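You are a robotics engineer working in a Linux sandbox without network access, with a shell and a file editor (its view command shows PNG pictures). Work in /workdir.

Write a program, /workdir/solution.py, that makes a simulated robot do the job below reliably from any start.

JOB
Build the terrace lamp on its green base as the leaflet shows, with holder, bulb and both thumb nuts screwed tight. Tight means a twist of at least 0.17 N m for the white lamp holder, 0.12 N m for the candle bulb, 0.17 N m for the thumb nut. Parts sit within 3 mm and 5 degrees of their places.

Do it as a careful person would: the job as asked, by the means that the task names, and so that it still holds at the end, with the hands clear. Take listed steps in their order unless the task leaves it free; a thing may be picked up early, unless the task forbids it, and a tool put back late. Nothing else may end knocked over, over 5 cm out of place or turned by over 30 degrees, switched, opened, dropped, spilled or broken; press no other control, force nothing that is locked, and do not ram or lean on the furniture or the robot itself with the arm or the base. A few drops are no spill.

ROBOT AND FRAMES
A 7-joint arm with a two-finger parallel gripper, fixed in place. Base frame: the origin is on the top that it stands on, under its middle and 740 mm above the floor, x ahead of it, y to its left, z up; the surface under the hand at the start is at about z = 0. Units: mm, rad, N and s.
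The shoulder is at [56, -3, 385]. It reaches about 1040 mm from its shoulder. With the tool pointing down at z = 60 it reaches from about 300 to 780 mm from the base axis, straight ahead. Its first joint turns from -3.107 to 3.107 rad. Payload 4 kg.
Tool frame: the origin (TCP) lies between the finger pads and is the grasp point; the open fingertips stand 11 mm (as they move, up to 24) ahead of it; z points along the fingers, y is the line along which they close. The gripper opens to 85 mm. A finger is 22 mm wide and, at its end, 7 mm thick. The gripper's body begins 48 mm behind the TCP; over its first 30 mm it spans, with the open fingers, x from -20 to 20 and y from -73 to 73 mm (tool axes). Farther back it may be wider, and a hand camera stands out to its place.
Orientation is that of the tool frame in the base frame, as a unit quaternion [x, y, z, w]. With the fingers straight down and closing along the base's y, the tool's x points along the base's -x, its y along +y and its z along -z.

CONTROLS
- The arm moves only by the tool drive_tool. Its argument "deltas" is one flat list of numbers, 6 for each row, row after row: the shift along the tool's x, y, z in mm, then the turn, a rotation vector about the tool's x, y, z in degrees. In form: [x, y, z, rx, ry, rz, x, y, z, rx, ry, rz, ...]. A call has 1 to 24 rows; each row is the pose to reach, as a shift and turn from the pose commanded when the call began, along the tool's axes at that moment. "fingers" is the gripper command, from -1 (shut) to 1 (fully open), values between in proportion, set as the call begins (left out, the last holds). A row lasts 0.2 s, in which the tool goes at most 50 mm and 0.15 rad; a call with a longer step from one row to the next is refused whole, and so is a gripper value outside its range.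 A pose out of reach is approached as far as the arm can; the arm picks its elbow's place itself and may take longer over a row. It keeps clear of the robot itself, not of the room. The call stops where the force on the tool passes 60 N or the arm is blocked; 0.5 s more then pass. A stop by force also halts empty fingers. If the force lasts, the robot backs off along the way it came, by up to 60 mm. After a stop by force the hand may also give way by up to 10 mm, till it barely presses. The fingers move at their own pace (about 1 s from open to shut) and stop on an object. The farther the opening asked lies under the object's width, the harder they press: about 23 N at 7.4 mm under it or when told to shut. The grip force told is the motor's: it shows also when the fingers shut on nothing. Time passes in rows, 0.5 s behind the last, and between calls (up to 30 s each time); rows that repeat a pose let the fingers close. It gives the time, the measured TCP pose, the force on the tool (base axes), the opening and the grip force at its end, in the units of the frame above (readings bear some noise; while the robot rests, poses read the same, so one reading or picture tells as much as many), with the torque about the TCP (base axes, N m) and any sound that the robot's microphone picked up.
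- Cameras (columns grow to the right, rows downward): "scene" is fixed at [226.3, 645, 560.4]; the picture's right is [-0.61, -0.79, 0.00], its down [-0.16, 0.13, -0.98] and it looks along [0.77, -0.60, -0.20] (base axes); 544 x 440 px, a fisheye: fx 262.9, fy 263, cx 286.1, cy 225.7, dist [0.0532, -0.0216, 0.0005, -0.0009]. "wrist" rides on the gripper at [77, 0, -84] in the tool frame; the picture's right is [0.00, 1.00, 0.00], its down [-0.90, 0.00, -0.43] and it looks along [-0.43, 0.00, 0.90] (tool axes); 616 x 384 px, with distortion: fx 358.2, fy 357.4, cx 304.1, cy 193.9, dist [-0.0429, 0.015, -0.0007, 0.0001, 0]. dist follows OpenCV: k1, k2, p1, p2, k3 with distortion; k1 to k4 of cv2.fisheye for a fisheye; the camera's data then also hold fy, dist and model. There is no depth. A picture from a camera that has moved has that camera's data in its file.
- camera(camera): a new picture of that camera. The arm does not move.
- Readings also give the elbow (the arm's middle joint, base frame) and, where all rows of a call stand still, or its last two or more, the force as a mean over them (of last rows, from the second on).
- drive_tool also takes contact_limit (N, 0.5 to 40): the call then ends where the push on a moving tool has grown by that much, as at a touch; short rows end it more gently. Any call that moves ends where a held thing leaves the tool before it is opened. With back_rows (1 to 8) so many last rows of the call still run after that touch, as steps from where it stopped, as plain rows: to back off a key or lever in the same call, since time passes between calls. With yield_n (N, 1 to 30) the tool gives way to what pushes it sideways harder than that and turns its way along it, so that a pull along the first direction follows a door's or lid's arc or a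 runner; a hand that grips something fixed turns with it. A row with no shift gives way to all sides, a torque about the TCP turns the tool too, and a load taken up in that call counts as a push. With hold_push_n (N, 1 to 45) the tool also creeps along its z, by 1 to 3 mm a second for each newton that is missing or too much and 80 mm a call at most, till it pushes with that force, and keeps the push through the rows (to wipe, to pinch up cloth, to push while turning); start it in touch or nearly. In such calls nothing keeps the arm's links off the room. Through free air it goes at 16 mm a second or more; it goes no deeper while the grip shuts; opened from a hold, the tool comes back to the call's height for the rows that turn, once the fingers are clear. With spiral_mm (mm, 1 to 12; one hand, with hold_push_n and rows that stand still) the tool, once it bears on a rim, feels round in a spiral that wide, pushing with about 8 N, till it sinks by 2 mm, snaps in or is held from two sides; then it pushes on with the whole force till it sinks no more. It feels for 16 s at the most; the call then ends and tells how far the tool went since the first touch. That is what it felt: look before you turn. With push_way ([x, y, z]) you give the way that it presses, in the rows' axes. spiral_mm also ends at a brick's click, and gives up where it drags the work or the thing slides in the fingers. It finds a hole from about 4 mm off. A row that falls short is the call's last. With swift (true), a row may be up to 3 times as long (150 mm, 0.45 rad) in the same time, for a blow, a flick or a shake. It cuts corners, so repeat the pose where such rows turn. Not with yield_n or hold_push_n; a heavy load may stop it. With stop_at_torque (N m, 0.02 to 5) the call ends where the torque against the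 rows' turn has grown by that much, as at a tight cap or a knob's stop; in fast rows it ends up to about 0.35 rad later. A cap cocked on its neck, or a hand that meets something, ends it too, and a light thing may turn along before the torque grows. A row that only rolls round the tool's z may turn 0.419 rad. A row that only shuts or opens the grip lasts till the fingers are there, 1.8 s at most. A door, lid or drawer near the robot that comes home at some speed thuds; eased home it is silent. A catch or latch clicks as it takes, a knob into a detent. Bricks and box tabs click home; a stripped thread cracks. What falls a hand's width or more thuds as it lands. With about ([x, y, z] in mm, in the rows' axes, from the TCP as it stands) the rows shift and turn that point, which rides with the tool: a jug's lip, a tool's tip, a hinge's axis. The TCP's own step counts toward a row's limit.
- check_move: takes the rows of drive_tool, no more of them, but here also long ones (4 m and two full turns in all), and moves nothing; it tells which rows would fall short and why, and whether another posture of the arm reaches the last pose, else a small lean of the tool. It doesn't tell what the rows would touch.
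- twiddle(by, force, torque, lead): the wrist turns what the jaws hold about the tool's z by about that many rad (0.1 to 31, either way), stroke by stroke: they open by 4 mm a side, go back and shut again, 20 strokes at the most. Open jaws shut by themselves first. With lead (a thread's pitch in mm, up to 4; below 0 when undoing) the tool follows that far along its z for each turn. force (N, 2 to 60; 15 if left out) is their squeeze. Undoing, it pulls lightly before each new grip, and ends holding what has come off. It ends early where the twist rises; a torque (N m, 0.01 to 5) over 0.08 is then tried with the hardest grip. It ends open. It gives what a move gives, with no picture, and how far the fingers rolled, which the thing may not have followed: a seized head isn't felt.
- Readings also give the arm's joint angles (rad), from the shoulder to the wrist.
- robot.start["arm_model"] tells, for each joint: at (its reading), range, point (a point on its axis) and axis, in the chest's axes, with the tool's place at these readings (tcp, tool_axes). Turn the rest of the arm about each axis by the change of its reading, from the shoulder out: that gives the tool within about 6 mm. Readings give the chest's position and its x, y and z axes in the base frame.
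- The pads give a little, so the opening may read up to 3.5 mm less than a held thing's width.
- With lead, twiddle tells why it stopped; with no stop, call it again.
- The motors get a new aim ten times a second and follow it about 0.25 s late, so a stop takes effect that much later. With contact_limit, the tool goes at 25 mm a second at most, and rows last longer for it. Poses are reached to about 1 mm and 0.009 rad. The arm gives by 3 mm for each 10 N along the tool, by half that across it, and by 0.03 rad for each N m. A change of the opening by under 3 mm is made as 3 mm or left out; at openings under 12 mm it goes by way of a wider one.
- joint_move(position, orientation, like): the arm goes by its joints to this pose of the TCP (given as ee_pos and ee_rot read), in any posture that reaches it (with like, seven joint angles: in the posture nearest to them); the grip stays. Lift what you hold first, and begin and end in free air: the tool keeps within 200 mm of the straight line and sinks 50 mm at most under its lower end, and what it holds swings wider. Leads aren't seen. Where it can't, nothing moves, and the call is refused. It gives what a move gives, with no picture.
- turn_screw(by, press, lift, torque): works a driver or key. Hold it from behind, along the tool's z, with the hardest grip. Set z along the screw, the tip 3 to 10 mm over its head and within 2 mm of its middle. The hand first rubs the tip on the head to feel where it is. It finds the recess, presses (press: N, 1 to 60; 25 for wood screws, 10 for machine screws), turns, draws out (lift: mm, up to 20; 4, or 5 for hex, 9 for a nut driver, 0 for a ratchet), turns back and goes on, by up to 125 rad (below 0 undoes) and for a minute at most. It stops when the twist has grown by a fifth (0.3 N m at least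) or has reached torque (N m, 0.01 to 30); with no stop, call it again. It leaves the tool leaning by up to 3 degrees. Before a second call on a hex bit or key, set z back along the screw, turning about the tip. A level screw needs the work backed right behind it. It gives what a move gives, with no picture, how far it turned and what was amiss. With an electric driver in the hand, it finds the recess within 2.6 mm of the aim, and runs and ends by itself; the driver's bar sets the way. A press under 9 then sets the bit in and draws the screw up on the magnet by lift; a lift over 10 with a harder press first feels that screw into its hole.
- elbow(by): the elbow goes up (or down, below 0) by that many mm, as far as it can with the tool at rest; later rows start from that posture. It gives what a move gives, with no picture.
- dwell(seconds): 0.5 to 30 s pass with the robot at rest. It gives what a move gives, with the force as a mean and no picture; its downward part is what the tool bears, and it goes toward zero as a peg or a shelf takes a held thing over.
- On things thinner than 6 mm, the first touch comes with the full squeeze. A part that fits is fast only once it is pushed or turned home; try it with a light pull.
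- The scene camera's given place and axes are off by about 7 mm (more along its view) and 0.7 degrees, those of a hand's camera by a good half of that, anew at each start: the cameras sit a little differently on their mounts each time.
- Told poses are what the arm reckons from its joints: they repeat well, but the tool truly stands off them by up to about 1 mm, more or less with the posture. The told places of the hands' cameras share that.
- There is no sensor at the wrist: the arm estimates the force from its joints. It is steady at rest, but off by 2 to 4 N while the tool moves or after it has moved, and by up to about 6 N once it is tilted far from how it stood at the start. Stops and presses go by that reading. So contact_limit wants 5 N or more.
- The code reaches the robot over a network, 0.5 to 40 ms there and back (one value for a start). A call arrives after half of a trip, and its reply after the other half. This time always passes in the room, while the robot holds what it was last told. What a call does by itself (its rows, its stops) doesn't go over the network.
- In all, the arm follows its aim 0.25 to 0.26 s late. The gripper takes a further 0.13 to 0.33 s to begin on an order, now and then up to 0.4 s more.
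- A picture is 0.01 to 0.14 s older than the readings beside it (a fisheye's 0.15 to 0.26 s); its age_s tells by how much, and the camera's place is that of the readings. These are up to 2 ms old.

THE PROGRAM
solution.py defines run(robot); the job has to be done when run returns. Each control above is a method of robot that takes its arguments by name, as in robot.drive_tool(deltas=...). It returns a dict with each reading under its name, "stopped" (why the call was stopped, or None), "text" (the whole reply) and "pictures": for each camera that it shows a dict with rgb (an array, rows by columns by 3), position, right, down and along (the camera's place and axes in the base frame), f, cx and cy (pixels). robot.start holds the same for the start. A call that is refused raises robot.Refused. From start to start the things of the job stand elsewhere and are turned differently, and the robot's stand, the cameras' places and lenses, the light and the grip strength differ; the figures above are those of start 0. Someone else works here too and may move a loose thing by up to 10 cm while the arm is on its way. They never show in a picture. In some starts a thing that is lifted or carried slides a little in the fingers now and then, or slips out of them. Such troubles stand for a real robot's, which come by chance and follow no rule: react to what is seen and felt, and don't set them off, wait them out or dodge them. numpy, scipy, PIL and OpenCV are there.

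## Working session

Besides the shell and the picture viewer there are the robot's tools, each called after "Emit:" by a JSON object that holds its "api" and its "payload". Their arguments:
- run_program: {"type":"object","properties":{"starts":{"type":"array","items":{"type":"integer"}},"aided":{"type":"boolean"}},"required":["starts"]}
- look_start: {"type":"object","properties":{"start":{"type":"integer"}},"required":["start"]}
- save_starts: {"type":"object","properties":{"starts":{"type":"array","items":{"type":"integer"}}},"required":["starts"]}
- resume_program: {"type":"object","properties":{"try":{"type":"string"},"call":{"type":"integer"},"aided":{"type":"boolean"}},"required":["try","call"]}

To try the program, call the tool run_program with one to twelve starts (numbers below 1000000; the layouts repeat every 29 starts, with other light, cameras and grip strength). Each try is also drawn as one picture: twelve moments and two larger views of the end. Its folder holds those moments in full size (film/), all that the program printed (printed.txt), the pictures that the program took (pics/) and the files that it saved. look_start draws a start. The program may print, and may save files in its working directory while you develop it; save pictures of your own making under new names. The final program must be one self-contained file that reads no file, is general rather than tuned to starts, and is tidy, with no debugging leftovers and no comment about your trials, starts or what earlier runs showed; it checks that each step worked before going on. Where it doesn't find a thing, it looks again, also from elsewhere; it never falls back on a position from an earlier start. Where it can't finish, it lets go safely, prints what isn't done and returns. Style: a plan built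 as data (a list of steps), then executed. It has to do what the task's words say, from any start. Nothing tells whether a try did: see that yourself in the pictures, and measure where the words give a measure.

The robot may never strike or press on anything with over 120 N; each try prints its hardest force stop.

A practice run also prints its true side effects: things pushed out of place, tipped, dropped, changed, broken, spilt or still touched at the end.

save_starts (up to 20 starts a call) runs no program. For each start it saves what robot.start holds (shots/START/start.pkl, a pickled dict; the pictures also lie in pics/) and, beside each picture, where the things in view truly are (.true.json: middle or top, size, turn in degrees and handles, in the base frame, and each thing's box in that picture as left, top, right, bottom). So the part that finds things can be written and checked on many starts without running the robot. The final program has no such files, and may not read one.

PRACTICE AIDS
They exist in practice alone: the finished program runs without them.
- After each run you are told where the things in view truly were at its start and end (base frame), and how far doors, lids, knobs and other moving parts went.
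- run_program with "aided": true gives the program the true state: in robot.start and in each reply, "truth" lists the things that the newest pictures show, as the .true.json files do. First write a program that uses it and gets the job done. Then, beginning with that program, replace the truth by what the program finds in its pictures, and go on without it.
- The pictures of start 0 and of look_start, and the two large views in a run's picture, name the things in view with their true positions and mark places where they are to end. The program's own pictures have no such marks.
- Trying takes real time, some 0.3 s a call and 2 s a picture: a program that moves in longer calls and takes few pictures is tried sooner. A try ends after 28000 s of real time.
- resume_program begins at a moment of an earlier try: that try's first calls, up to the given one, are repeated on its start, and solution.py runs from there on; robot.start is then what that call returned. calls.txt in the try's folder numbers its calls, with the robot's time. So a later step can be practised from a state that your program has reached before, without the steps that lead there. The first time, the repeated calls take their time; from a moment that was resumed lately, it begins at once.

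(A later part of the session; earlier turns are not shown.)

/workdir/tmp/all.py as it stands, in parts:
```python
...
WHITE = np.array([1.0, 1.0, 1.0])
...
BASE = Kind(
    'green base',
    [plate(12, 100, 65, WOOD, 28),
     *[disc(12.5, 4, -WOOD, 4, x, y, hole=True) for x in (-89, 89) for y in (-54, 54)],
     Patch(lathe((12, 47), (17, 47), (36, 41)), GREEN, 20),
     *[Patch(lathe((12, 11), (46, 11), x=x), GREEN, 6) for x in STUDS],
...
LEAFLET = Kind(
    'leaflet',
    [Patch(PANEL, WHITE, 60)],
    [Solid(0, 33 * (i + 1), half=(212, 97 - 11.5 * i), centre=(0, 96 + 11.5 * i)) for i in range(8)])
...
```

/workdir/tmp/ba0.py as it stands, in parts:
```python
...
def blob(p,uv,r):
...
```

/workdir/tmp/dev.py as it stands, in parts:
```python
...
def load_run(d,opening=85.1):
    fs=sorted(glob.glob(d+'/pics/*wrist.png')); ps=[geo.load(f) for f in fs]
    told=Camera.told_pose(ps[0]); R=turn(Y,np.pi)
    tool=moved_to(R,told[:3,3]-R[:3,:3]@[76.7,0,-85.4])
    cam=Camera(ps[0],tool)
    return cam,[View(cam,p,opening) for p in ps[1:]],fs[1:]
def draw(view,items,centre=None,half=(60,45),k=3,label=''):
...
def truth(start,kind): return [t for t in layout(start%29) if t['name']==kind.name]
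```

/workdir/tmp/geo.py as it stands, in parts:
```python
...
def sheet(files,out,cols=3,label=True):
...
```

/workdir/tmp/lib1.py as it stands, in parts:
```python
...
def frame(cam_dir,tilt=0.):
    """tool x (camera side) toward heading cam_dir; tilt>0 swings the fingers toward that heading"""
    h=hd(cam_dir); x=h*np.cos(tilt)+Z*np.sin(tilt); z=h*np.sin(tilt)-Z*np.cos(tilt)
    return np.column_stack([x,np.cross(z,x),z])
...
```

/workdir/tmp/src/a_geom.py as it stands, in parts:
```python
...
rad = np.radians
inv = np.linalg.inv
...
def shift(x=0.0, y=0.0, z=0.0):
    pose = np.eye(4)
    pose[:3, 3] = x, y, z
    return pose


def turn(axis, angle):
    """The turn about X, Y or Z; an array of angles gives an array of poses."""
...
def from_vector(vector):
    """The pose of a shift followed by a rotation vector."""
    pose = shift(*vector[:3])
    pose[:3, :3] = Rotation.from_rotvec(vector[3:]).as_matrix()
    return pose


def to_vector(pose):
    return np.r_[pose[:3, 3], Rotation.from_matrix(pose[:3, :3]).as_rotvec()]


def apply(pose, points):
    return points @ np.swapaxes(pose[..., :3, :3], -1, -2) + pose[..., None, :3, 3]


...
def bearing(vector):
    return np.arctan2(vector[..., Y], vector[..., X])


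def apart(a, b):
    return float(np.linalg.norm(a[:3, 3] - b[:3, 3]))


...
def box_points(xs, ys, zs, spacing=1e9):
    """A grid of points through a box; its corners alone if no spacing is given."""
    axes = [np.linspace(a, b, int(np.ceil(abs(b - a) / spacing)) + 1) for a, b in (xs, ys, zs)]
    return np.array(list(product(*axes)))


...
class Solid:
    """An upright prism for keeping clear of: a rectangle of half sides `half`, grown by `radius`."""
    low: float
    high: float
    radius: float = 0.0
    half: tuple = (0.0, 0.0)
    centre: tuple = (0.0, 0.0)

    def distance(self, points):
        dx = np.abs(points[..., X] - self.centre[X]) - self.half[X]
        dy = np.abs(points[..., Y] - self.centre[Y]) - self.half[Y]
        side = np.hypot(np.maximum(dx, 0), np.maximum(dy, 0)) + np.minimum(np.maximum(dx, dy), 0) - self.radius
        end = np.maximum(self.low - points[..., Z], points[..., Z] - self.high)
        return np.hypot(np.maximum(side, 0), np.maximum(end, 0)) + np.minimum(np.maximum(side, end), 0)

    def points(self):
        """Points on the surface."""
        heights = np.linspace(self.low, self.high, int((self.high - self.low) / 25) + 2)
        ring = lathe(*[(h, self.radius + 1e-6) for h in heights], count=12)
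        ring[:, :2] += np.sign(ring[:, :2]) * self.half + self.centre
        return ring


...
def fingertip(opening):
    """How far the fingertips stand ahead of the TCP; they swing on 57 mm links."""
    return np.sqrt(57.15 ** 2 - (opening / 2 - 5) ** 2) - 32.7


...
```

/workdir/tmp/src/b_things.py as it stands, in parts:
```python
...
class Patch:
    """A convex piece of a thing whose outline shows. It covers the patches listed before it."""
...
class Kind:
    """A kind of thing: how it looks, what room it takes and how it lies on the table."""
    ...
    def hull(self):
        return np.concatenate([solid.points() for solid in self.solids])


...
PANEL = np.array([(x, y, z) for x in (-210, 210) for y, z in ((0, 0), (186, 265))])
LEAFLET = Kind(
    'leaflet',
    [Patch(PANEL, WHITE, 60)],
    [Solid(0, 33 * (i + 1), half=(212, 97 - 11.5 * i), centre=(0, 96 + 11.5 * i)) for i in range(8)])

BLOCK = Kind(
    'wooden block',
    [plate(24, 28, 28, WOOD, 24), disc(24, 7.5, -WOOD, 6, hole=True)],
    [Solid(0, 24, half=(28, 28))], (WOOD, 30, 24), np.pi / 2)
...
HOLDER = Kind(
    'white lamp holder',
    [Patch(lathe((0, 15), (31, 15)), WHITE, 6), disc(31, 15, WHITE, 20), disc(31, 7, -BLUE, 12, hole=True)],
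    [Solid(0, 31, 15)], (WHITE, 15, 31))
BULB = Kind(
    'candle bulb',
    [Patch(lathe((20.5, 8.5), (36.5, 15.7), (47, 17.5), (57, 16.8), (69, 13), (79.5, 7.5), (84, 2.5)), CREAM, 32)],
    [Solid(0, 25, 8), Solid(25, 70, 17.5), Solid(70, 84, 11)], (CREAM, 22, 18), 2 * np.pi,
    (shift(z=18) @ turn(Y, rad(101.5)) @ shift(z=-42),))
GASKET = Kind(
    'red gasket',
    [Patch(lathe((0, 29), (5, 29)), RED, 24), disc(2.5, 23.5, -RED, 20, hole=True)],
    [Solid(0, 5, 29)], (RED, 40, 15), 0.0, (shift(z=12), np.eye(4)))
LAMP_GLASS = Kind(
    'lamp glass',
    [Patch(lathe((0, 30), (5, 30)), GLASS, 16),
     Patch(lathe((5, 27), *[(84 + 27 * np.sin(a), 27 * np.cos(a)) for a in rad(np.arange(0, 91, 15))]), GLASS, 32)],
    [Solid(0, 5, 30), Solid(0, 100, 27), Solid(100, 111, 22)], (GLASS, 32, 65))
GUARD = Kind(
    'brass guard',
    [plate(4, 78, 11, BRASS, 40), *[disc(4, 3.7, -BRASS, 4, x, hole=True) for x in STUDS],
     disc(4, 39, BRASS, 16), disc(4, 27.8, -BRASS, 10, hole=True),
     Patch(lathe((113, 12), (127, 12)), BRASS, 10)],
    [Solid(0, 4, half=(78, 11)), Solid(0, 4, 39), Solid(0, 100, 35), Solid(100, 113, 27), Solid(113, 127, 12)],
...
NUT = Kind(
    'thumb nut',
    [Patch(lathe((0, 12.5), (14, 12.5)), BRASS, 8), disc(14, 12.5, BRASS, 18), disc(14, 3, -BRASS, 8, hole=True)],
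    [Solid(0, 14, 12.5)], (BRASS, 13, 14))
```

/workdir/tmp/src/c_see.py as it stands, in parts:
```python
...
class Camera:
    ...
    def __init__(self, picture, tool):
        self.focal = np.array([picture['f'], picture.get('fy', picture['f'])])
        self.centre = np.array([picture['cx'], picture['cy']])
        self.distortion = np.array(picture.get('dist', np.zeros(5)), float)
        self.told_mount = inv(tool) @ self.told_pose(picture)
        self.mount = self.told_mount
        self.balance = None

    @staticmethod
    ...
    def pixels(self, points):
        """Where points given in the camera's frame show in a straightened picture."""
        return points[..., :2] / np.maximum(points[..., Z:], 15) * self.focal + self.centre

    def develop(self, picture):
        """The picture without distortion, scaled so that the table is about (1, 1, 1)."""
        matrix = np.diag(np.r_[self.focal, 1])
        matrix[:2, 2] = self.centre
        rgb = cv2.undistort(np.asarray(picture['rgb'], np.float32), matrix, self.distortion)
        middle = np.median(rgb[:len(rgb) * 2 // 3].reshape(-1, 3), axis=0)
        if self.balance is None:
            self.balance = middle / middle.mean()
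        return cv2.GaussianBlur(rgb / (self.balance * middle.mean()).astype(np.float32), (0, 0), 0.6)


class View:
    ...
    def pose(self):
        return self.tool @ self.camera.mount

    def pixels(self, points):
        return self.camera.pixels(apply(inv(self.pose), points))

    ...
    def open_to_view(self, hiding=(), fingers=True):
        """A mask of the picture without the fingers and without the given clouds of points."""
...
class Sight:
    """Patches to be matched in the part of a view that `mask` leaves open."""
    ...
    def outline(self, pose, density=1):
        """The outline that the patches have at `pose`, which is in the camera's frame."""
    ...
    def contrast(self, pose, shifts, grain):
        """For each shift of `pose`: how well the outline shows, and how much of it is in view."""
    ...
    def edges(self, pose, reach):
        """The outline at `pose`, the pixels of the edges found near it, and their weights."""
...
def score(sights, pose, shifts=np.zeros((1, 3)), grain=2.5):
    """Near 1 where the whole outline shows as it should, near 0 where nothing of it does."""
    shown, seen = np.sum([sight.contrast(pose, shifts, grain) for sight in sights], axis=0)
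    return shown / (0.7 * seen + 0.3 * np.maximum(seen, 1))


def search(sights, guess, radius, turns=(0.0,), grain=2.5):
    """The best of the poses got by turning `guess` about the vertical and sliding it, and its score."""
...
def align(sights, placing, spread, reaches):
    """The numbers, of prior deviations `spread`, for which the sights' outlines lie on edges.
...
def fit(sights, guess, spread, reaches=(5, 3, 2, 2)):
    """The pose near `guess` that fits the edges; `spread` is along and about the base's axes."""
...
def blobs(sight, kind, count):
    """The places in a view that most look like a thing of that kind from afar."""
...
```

View /workdir/tmp/a.png

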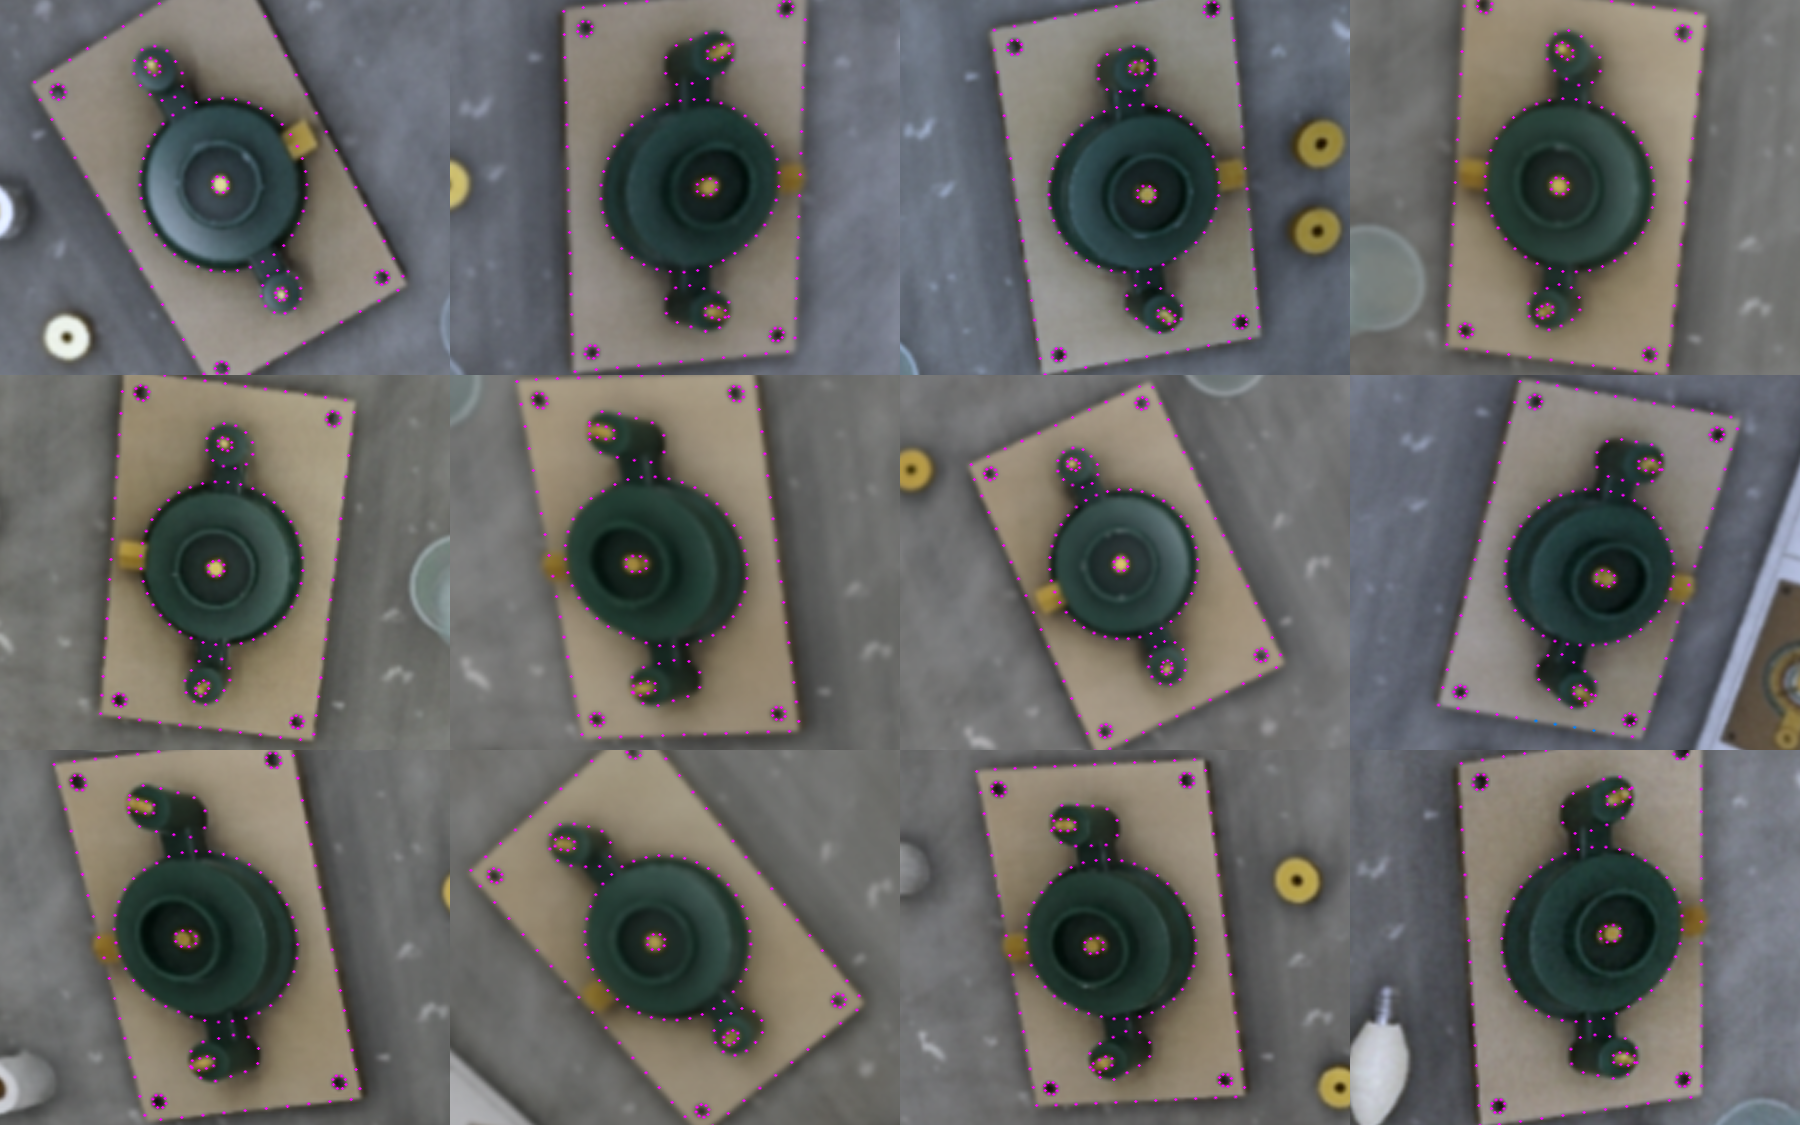

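```bash
cd /workdir/tmp; python - <<'E'
import re
s=open('src/c_see.py').read()
s=s.replace("        self.balance = None\n","        self.tints = []\n")
s=s.replace("""        if self.balance is None:
            self.balance = middle / middle.mean()
        return cv2.GaussianBlur(rgb / (self.balance * middle.mean()).astype(np.float32), (0, 0), 0.6)
""","""        self.tints = [*self.tints, middle / middle.mean()][:7]
        table = np.median(self.tints, axis=0) * middle.mean()
        return cv2.GaussianBlur(rgb / table.astype(np.float32), (0, 0), 0.6)
""")
s+='''

def finger_patches(opening, rounding=3.5, dz=0.0, dy=0.0, pad=2.0, back=7.0, length=37.5):
    """The dark pads and the light sides of the plates behind them, in the tool frame."""
    y, z = opening / 2 + dy, fingertip(opening) + dz
    corner = [(11 - rounding + rounding * np.cos(a), z - rounding + rounding * np.sin(a)) for a in rad([0, 22, 45, 68, 90])]
    face = [(side * x, height) for x, height in [(11, z - length), *corner] for side in (1, -1)]
    return [patch for side in (1, -1) for patch in (
        Patch(box_points((11, 11), (side * (y + pad), side * (y + back)), (z - length, z - rounding)), WHITE, 10),
        Patch(np.array([(x, side * (y + depth), height) for x, height in face for depth in (0, pad)]), -WHITE, 12))]


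def calibrate(camera, base_sights, finger_sights, base):
    """Puts the camera's place on the hand right, by the base and the fingers; gives the base's pose."""
    def placing(numbers):
        to_camera = inv(camera.mount @ from_vector(numbers[:6]))
        return ([to_camera @ inv(sight.view.tool) @ base @ from_vector(numbers[6:]) for sight in base_sights]
                + [to_camera] * len(finger_sights))

    spread = [4, 4, 5, 0.012, 0.012, 0.012, 8, 8, 0.3, 0.001, 0.001, 0.02]
    numbers = align(base_sights + finger_sights, placing, spread, (24, 14, 8, 5, 3, 2, 2))
    camera.mount = camera.mount @ from_vector(numbers[:6])
    return base @ from_vector(numbers[6:])
'''
open('src/c_see.py','w').write(s)
E
cat > t3.py <<'E'
from dev import *
cam,views,fs=load_run('/workdir/runs/006_start0')
base=shift(509.8,-220.1,0)
S=[Sight(v,BASE.patches,v.open_to_view()) for v in views]
S=[s for s in S if s.contrast(base,np.zeros((1,3)),3)[1][0]>.7]
print(len(S)); t=time.time()
base=calibrate(cam,S,[],base); print(time.time()-t,to_vector(base)*[1,1,1,57.3,57.3,57.3],to_vector(inv(cam.told_mount)@cam.mount)*[1,1,1,57.3,57.3,57.3])
for s in S:
    p=fit([s],base,[3,3,3,1e-4,1e-4,.02]); print(p[:3,3]-base[:3,3],score([s],p))
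# finger dimensions
from scipy.optimize import least_squares
x=np.array([3.5,0,0,2,7,37.5]); 
for reach in (6,4,3,2,2):
    F=[Sight(v,finger_patches(85.1,*x),v.open_to_view(fingers=False)) for v in views[8:]]
    M=[f.edges(inv(cam.mount),reach) for f in F]
    def res(y):
        ol=Sight(views[0],finger_patches(85.1,*y),None).outline(inv(cam.mount),24); px=cam.pixels(apply(inv(cam.mount),ol.points)); out=[]
        for o,found,w in M[::3]:
            d=np.linalg.norm(found[:,None]-px[None],axis=2)+50*(o.colours@ol.colours.T<0); j=d.argmin(1)
            out.append(((found-px[j])*ol.normals[j]).sum(1)*w)
        return np.concatenate(out+[(y-[3.5,0,0,2,7,37.5])*.3])
    x=least_squares(res,x,loss='cauchy',f_scale=reach/5,diff_step=None,x_scale=1,max_nfev=8).x; print(x)
geo.sheet([draw(views[i],[(finger_patches(85.1,*x),views[i].tool,views[i].open_to_view(fingers=False))],apply(views[i].tool,np.array([[0,sd*45,-8.]]))[0],(70,70),5) for i in (10,) for sd in (-1,1)],'a.png',2)
E
python t3.py
```

```text
11
0.3039987087249756 [ 509.36 -220.28   -0.02   -0.      0.01    0.01] [ 1.39 -0.6   5.68 -0.36  0.13  0.11]
[ 0.02 -0.08 -0.32] [0.92]
[-0.04 -0.03 -0.37] [0.9]
[ 0.07  0.12 -0.73] [0.81]
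[-0.01  0.17  0.05] [0.88]
[-0.27 -0.06  0.09] [0.86]
[-0.03  0.22  0.25] [0.87]
[0.16 0.11 0.6 ] [0.88]
[ 0.09 -0.18 -0.25] [0.91]
[-0.23  0.09  0.58] [0.82]
[-0.27 -0.35  0.51] [0.85]
[0.1  0.08 0.06] [0.79]
[ 4.56 -0.91 -0.55  2.42  7.49 36.97]
[ 5.09 -0.51 -0.57  2.53  7.58 37.42]
[ 4.98 -0.57 -0.63  2.61  7.67 37.35]
[ 5.04 -0.49 -0.63  2.62  7.67 37.43]
[ 5.04 -0.49 -0.63  2.62  7.68 37.43]
```

View /workdir/tmp/a.png

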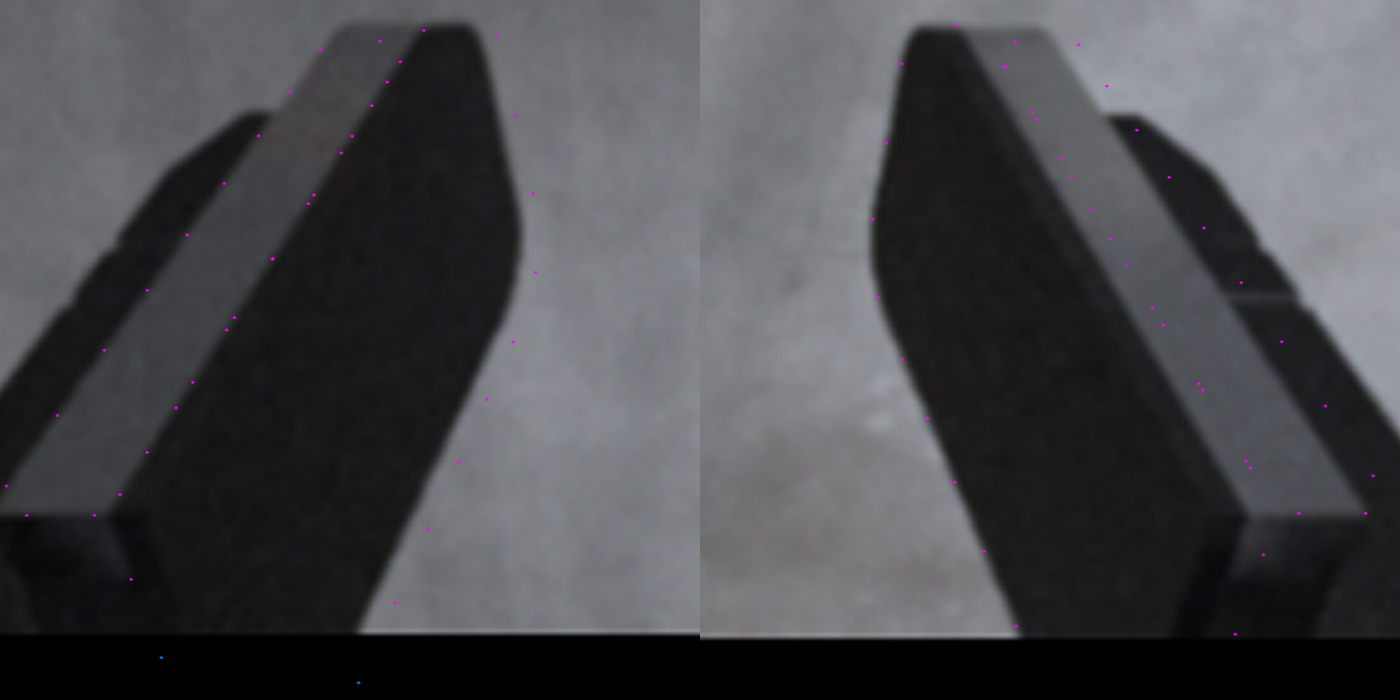

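```bash
cd /workdir/tmp; sed -i 's/rounding=3.5, dz=0.0/rounding=5.0, dz=-0.3/' src/c_see.py; cat > t4.py <<'E'
from dev import *
def survey(cam,views,log=print):
    R=[]
    for v in views:
        sg=Sight(v,BASE.patches,v.open_to_view())
        for b in blobs(sg,BASE,3):
            p,sc=search([sg],shift(b[0],b[1],0),30,np.arange(0,np.pi,rad(7.5)),6); R.append((sc,p))
    base=max(R,key=lambda r:r[0])[1]
    S=[Sight(v,BASE.patches,v.open_to_view()) for v in views]
    S=[s for s in S if s.contrast(base,np.zeros((1,3)),3)[1][0]>.4]
    F=[Sight(v,finger_patches(85.1),v.open_to_view(fingers=False)) for v in views[::2]]
    base=calibrate(cam,S,F,base)
    log('base',base[:3,3],np.degrees(bearing(base[:3,0])).round(2),[score([s],base)[0].round(2) for s in S],'fingers',np.array([score([f],f.view.tool,grain=1)[0] for f in F]),to_vector(inv(cam.told_mount)@cam.mount)*[1,1,1,57.3,57.3,57.3])
    L=[Sight(v,LEAFLET.patches,v.open_to_view()) for v in views]
    R=[search(L,base@turn(Z,a)@shift(x,180),100,rad(np.arange(-12,13,3)),10) for a in (0,np.pi) for x in (-150,0,150)]
    p,sc=max(R,key=lambda r:r[1]); p=fit(L,p,[10,10,1,1e-4,1e-4,.05],(10,6,4,3))
    log('  leaflet',(inv(base)@p)[:3,3],np.degrees(bearing((inv(base)@p)[:3,0])).round(1),np.array([r[1] for r in R]),score(L,p))
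    return base,p
if __name__=='__main__':
  ims=[]
  for d in sorted(glob.glob('/workdir/runs/033*')):
    s=int(d.split('start')[1]); cam,views,fs=load_run(d); t=time.time()
    base,leaf=survey(cam,views,lambda *a:print(s,*a))
    tl=truth(s,LEAFLET)
    if tl: print('     true centre in leaflet frame',apply(inv(leaf),np.array([tl[0]['centre']])),tl[0]['yaw'],np.degrees(bearing(leaf[:3,0])).round(1),round(time.time()-t,1))
    v=max(views,key=lambda v:Sight(v,LEAFLET.patches,v.open_to_view()).contrast(leaf,np.zeros((1,3)),3)[1][0])
    ims.append(draw(v,[(LEAFLET.patches,leaf),(BASE.patches,base),(finger_patches(85.1),v.tool,v.open_to_view(fingers=False))],k=1))
  geo.sheet(ims,'/workdir/tmp/a.png',3)
E
python t4.py
```

```text
29 base [ 512.18 -219.82    0.06] 0.13 [np.float64(0.87), np.float64(0.91), np.float64(0.87), np.float64(0.9), np.float64(0.64)] fingers [0.72 0.71 0.85 0.74 0.83] [ 1.62  2.48 -3.67  0.03  0.3  -0.25]
29   leaflet [ 112.6  -200.52    1.23] 171.2 [0.31 0.29 0.32 0.58 0.36 0.22] [0.54]
     true centre in leaflet frame [[  0.81  96.14 131.7 ]] 172.0 171.4 3.9
30 base [ 204.73 -516.69    0.05] 135.1 [np.float64(0.71), np.float64(0.75), np.float64(0.81), np.float64(0.84), np.float64(0.9), np.float64(0.74), np.float64(0.75)] fingers [0.76 0.71 0.81 0.81 0.86] [-0.27 -4.29  7.77  0.16  0.32  0.03]
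30   leaflet [ 16.46 186.2    1.8 ] 4.0 [0.56 0.64 0.36 0.36 0.26 0.25] [0.58]
31 base [ 459.8  -219.54    0.06] 0.09 [np.float64(0.84), np.float64(0.85), np.float64(0.77), np.float64(0.82), np.float64(0.91)] fingers [0.69 0.67 0.69 0.7  0.78] [ 2.92  1.65 10.73 -0.25 -0.54  0.21]
31   leaflet [  35.86 -216.97    1.01] 179.9 [0.24 0.29 0.33 0.37 0.55 0.24] [0.53]
     true centre in leaflet frame [[  2.01  96.54 131.94]] -180.0 -180.0 4.1
32 base [541.2  172.18   0.11] 0.02 [np.float64(0.85), np.float64(0.89), np.float64(0.91), np.float64(0.85), np.float64(0.68), np.float64(0.74)] fingers [0.9  0.87 0.85 0.74 0.71] [ 0.21 -5.6   0.67  0.04  0.08 -0.12]
32   leaflet [-50.57 207.68   0.79] -8.0 [0.54 0.57 0.39 0.18 0.21 0.23] [0.52]
     true centre in leaflet frame [[ -2.5   93.71 132.09]] -8.0 -7.9 4.1
33 base [490.48 119.11   0.01] -0.03 [np.float64(0.87), np.float64(0.92), np.float64(0.91), np.float64(0.48), np.float64(0.88)] fingers [0.83 0.76 0.89 0.78 0.81] [ 1.57 -0.61 -5.63 -0.07  0.43 -0.23]
33   leaflet [ 59.82 216.35   0.46] 4.4 [0.39 0.45 0.5  0.21 0.2  0.25] [0.37]
     true centre in leaflet frame [[ -5.97  97.32 132.55]] 4.0 4.4 3.9
34 base [541.91 268.9    0.04] 0.05 [np.float64(0.63), np.float64(0.91), np.float64(0.81), np.float64(0.86), np.float64(0.78)] fingers [0.84 0.8  0.88 0.71 0.7 ] [ 0.44 -1.86  3.42 -0.2  -0.49  0.2 ]
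34   leaflet [ 73.82 189.48   0.43] 2.3 [0.42 0.73 0.7  0.21 0.23 0.25] [0.55]
35 base [545.7  220.39   0.11] 45.04 [np.float64(0.9), np.float64(0.86), np.float64(0.91), np.float64(0.65), np.float64(0.89), np.float64(0.86)] fingers [0.91 0.8  0.74 0.66] [-0.08  3.56  2.17 -0.06  0.34  0.56]
35   leaflet [ 23.61 173.27  -0.36] 1.6 [0.36 0.44 0.33 0.27 0.18 0.22] [0.41]
36 base [ 460.37 -168.8     0.07] 0.08 [np.float64(0.8), np.float64(0.87), np.float64(0.82), np.float64(0.89), np.float64(0.63)] fingers [0.71 0.68 0.86 0.72 0.84] [ 3.17 -1.07  4.64  0.2  -0.1  -0.4 ]
36   leaflet [  85.56 -116.      0.15] -179.6 [0.26 0.29 0.3  0.53 0.47 0.27] [0.21]
     true centre in leaflet frame [[ -5.12  94.36 132.78]] 178.0 -179.5 3.9
37 base [ 573.99 -192.49    0.08] 134.95 [np.float64(0.61), np.float64(0.9), np.float64(0.83), np.float64(0.87), np.float64(0.81)] fingers [0.83 0.75 0.88 0.73 0.71] [ 1.73  1.74  5.44  0.11 -0.19  0.21]
37   leaflet [-109.39 -178.17    1.07] -177.8 [0.27 0.28 0.27 0.37 0.49 0.64] [0.63]
38 base [229.69 441.53   0.05] 90.04 [np.float64(0.83), np.float64(0.9), np.float64(0.82), np.float64(0.87), np.float64(0.88)] fingers [0.89 0.75 0.8 ] [ 2.42  0.92 -6.45 -0.01 -0.01 -0.24]
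38   leaflet [ 97.06 159.52   0.37] 5.5 [0.38 0.88 0.85 0.21 0.23 0.25] [0.74]
39 base [489.28 219.54  -0.04] -0.02 [np.float64(0.92), np.float64(0.9), np.float64(0.85), np.float64(0.86), np.float64(0.86)] fingers [0.88 0.72 0.74 0.58] [ -2.12   4.51 -10.55  -0.07   0.4   -0.26]
39   leaflet [-51.76 192.06   2.27] 2.0 [0.59 0.62 0.33 0.22 0.28 0.33] [0.55]
40 base [ 170.43 -551.44   -0.01] 135.1 [np.float64(0.75), np.float64(0.75), np.float64(0.88), np.float64(0.84), np.float64(0.92), np.float64(0.77), np.float64(0.62)] fingers [0.72 0.7  0.75 0.75 0.87] [ 0.62 -1.19 -2.56 -0.36 -0.23 -0.18]
40   leaflet [-242.    219.67    0.19] -5.6 [0.57 0.55 0.3  0.31 0.27 0.27] [0.26]
```

View /workdir/tmp/a.png

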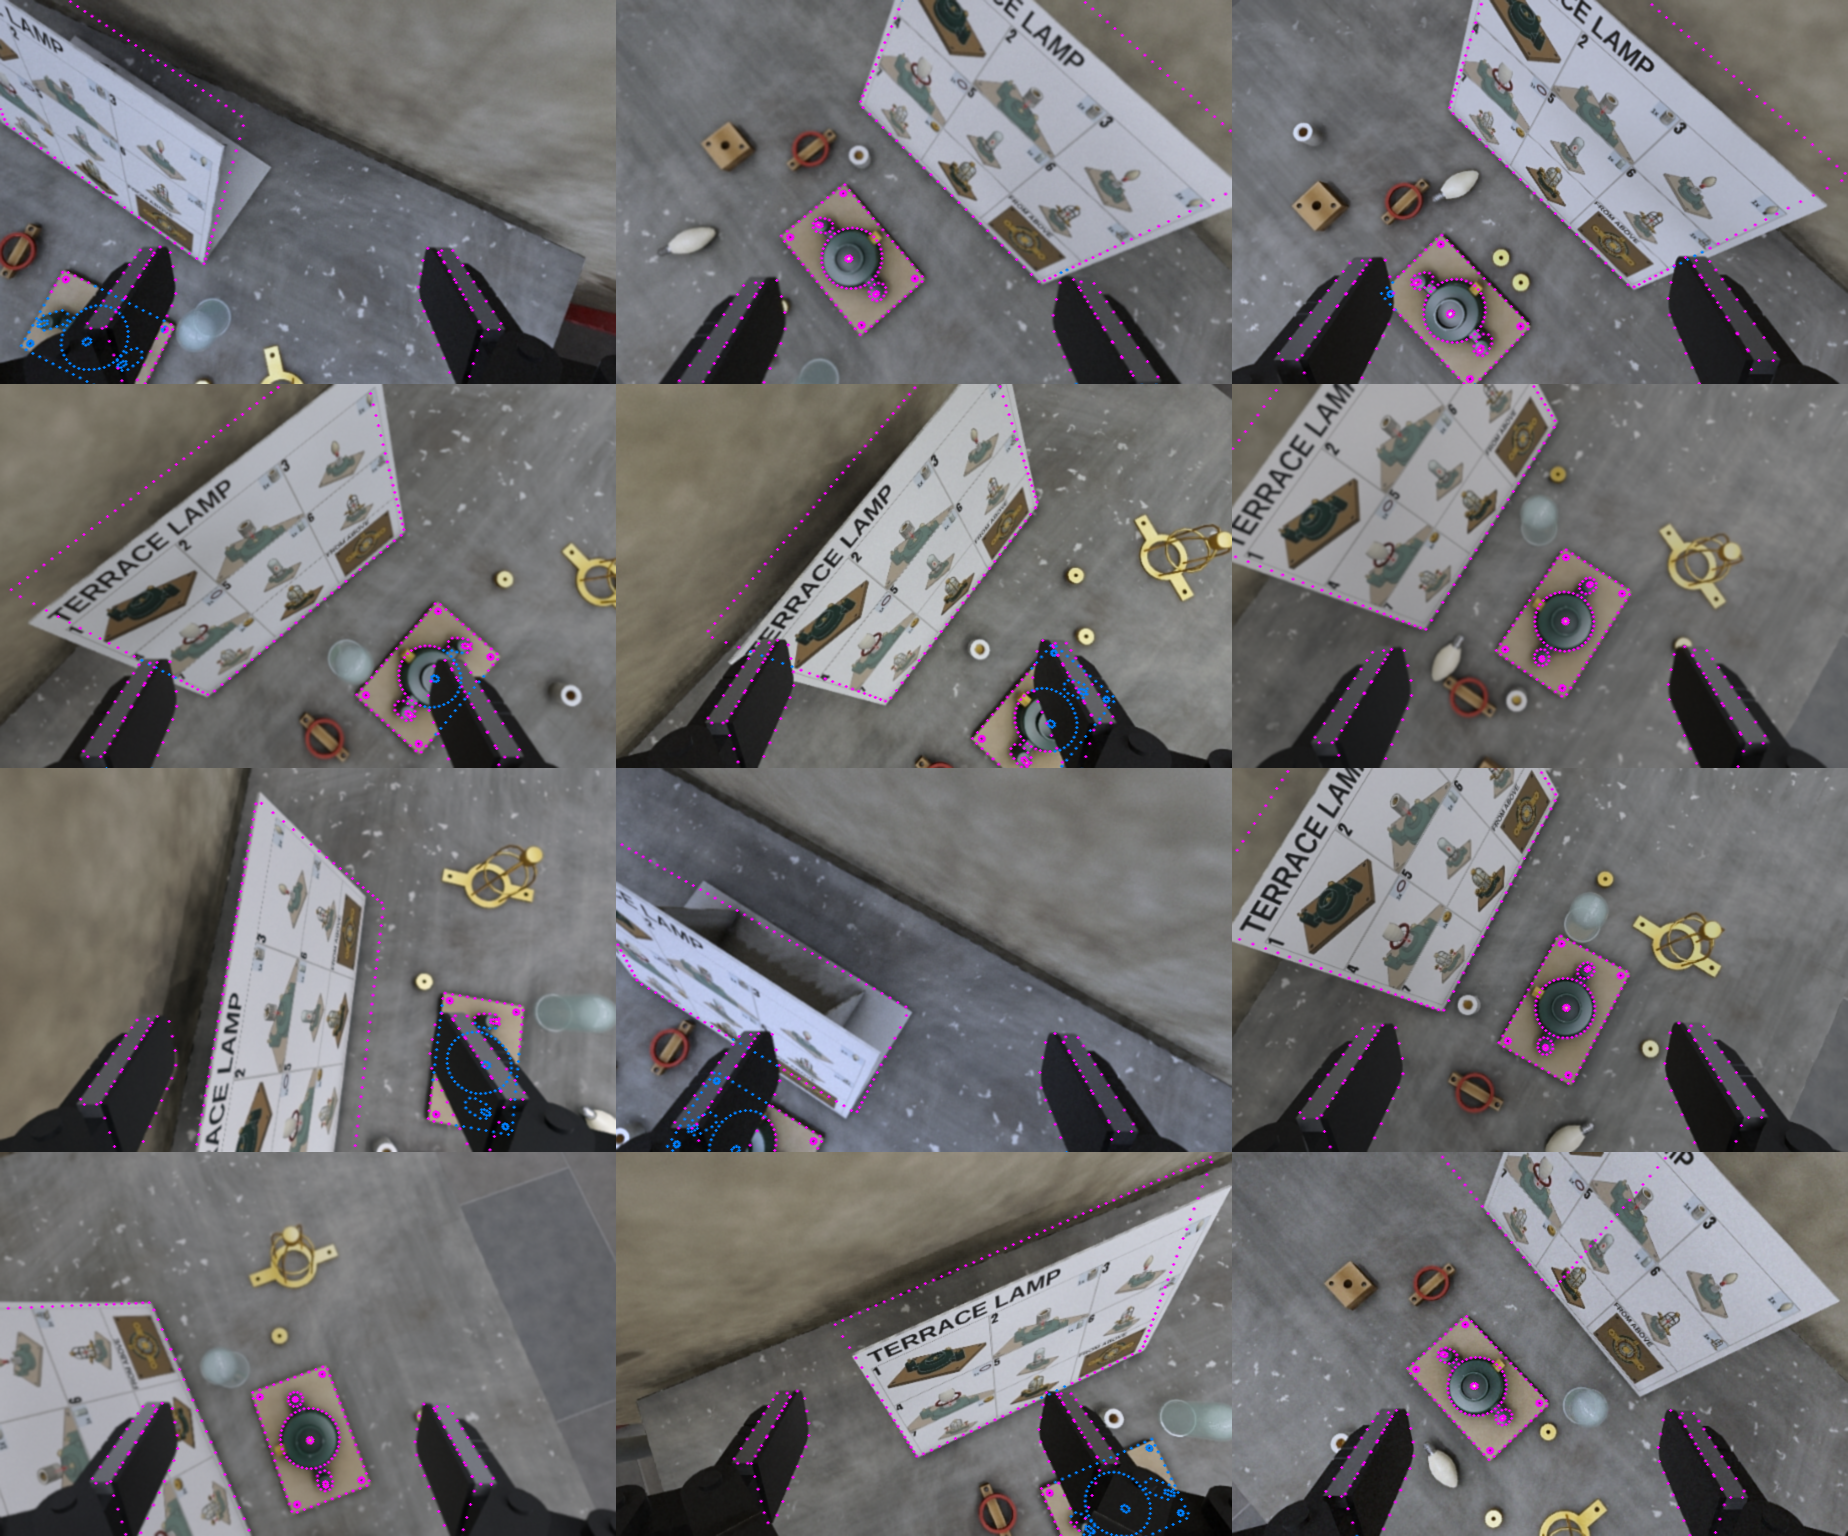

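```bash
cd /workdir/tmp; cat > t5.py <<'E'
from dev import *
from t4 import survey
for s in (29,31,32,33):
    d=f'/workdir/runs/033_start{s}'; cam,views,fs=load_run(d); base,leaf=survey(cam,views,lambda *a:0)
    R=[]
    for dep in range(110,180,5):
      for h in (260,265):
        P=[Patch(np.array([(x,y,z) for x in (-210,210) for y,z in ((0,1),(dep,h))]),WHITE,60)]
        L=[Sight(v,P,v.open_to_view()) for v in views]
        p=fit(L,leaf,[10,10,.1,1e-4,1e-4,.05],(10,6,4,3)); R.append((score(L,p)[0].round(2),dep,h,apply(inv(p),np.array([truth(s,LEAFLET)[0]['centre']]))[0].round(1).tolist()))
    print(s,sorted(R)[::-1][:3])
E
python t5.py
```

```text
29 [(np.float64(0.92), 155, 260, [1.4, 97.0, 131.7]), (np.float64(0.9), 155, 265, [1.7, 98.7, 131.7]), (np.float64(0.84), 150, 265, [1.6, 94.6, 131.7])]
31 [(np.float64(0.96), 150, 265, [-0.4, 95.4, 131.9]), (np.float64(0.93), 155, 260, [-1.2, 96.8, 131.9]), (np.float64(0.92), 155, 265, [-0.6, 98.8, 131.9])]
32 [(np.float64(0.93), 155, 265, [0.6, 95.2, 132.1]), (np.float64(0.93), 155, 260, [-0.7, 93.9, 132.1]), (np.float64(0.87), 150, 265, [0.7, 91.8, 132.1])]
33 [(np.float64(0.95), 155, 265, [0.0, 99.4, 132.6]), (np.float64(0.91), 155, 260, [1.0, 97.7, 132.5]), (np.float64(0.9), 150, 265, [0.9, 95.0, 132.5])]
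```

```bash
cd /workdir/tmp; python - <<'E'
s=open('src/b_things.py').read()
a=s.index("PANEL = "); b=s.index("BLOCK = ")
s=s[:a]+'''LEAFLET = Kind(
    'leaflet',
    [Patch(np.array([(x, y, z) for x in (-210, 210) for y, z in ((0, 1), (152, 263))]), WHITE, 60)],
    [Solid(0, 305, half=(211, 20), centre=(0, 19), lean=rad(30)), Solid(0, 120, half=(211, 60), centre=(0, 135))])

'''+s[b:]
open('src/b_things.py','w').write(s)
s=open('src/a_geom.py').read()
s=s.replace('''    centre: tuple = (0.0, 0.0)

    def distance(self, points):
''','''    centre: tuple = (0.0, 0.0)
    lean: float = 0.0       # tips it toward y

    def distance(self, points):
        if self.lean:
            points = apply(turn(X, self.lean), points)
''').replace("        return ring\n","        return apply(turn(X, -self.lean), ring)\n")
open('src/a_geom.py','w').write(s)
E
cat > t6.py <<'E'
from dev import *
from t4 import survey
import pickle
ims=[]
for d in sorted(glob.glob('/workdir/runs/033*')):
    s=int(d.split('start')[1]); cam,views,fs=load_run(d); base,leaf=survey(cam,views,lambda *a:0)
    hide=[apply(base,BASE.hull[BASE.hull[:,2]<14]),apply(leaf,LEAFLET.patches[0].points)]
    out=[]; t=time.time()
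    views=[v for v in views if Sight(v,BASE.patches,v.open_to_view()).contrast(base,np.zeros((1,3)),3)[1][0]>.1]
    for kind in (GUARD,LAMP_GLASS,BLOCK,GASKET,BULB,HOLDER,NUT,NUT):
        S=[Sight(v,kind.patches,v.open_to_view(hide)) for v in views]; R=[]
        for sg in S:
            for b in blobs(sg,kind,2):
                if np.hypot(*(b-base[:3,3])[:2])>520: continue
                turns=np.arange(0,kind.period+1e-3,rad(6 if kind is GUARD else 12))
                p,sc=search([sg],shift(b[0],b[1])@kind.rests[0],.7*kind.blob[1],turns,2.5 if not kind.period else 3.5)
                if sc>.2:
                    p=fit(S,p,[3,3,.01,1e-4,1e-4,.1 if kind.period else 1e-4],(3,2,2)); R.append((score(S,p)[0],p))
        R.sort(key=lambda r:-r[0]); sc,p=R[0]
        c=apply(p,np.array([[0,0,42. if kind is BULB else 0]]))[0]
        T=truth(s,kind); err=min([np.hypot(*(c-t['centre'])[:2]) for t in T]) if T else -1
        other=[r[0] for r in R if apart(r[1],p)>(50 if kind is BULB else 20)]
        out.append(f"{kind.name.split()[-1][:3]} {sc:.2f}/{max(other+[0]):.2f} e{err:.0f}")
        hide.append(apply(p,kind.hull))
        v=max(S,key=lambda g:score([g],p)[0]).view
        ims.append(draw(v,[(kind.patches,p)],c,(45,32),2.6,f'{s} {sc:.2f}'))
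    print(s,' | '.join(out),round(time.time()-t))
geo.sheet(ims,'/workdir/tmp/a.png',8)
E
python t6.py
```

```text
29 gua 0.88/0.10 e2 | gla 0.51/0.21 e3 | blo 0.99/0.27 e-1 | gas 0.94/0.00 e4 | bul 0.92/0.36 e13 | hol 0.97/0.35 e2 | nut 0.97/0.96 e2 | nut 0.96/0.51 e2 5
30 gua 0.85/0.20 e1 | gla 0.57/0.30 e4 | blo 0.98/0.42 e-1 | gas 0.94/0.00 e1 | bul 0.83/0.44 e14 | hol 0.95/0.31 e1 | nut 0.95/0.94 e0 | nut 0.94/0.52 e1 5
31 gua 0.86/0.12 e1 | gla 0.65/0.35 e3 | blo 0.99/0.38 e-1 | gas 0.97/0.00 e1 | bul 0.39/0.38 e173 | hol 0.96/0.36 e0 | nut 0.99/0.42 e0 | nut 0.42/0.38 e193 3
32 gua 0.88/0.07 e4 | gla 0.62/0.32 e4 | blo 0.98/0.37 e-1 | gas 0.95/0.13 e2 | bul 0.78/0.46 e12 | hol 0.95/0.27 e2 | nut 0.91/0.89 e2 | nut 0.89/0.46 e3 5
33 gua 0.89/0.09 e3 | gla 0.67/0.19 e1 | blo 0.99/0.26 e-1 | gas 0.97/0.00 e1 | bul 0.72/0.40 e11 | hol 0.99/0.22 e1 | nut 0.97/0.97 e100 | nut 0.97/0.48 e2 4
34 gua 0.85/0.14 e2 | gla 0.51/0.32 e2 | blo 0.99/0.35 e-1 | gas 0.94/0.00 e2 | bul 0.85/0.40 e12 | hol 0.96/0.17 e2 | nut 0.92/0.85 e2 | nut 0.85/0.42 e2 5
35 gua 0.91/0.20 e3 | gla 0.56/0.46 e1 | blo 0.99/0.43 e-1 | gas 0.96/0.00 e1 | bul 0.40/0.37 e12 | hol 0.95/0.76 e2 | nut 0.98/0.97 e2 | nut 0.97/0.55 e2 6
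36 gua 0.90/0.17 e1 | gla 0.52/0.38 e2 | blo 0.99/0.36 e-1 | gas 0.96/0.00 e2 | bul 0.83/0.46 e3 | hol 0.96/0.34 e2 | nut 0.97/0.95 e1 | nut 0.95/0.55 e1 5
37 gua 0.88/0.11 e3 | gla 0.56/0.31 e2 | blo 0.99/0.39 e-1 | gas 0.96/0.00 e1 | bul 0.35/0.34 e443 | hol 0.98/0.43 e2 | nut 0.96/0.95 e2 | nut 0.95/0.41 e3 5
38 gua 0.84/0.11 e2 | gla 0.67/0.26 e2 | blo 0.98/0.49 e-1 | gas 0.94/0.00 e1 | bul 0.64/0.31 e8 | hol 0.97/0.31 e1 | nut 0.95/0.86 e2 | nut 0.86/0.48 e2 4
39 gua 0.90/0.12 e1 | gla 0.53/0.26 e4 | blo 0.99/0.42 e-1 | gas 0.96/0.00 e1 | bul 0.64/0.31 e10 | hol 0.98/0.25 e1 | nut 0.94/0.93 e1 | nut 0.93/0.42 e1 5
40 gua 0.88/0.20 e1 | gla 0.48/0.28 e1 | blo 0.98/0.35 e-1 | gas 0.96/0.00 e1 | bul 0.49/0.39 e8 | hol 0.97/0.30 e1 | nut 0.96/0.96 e0 | nut 0.96/0.49 e1 6
```

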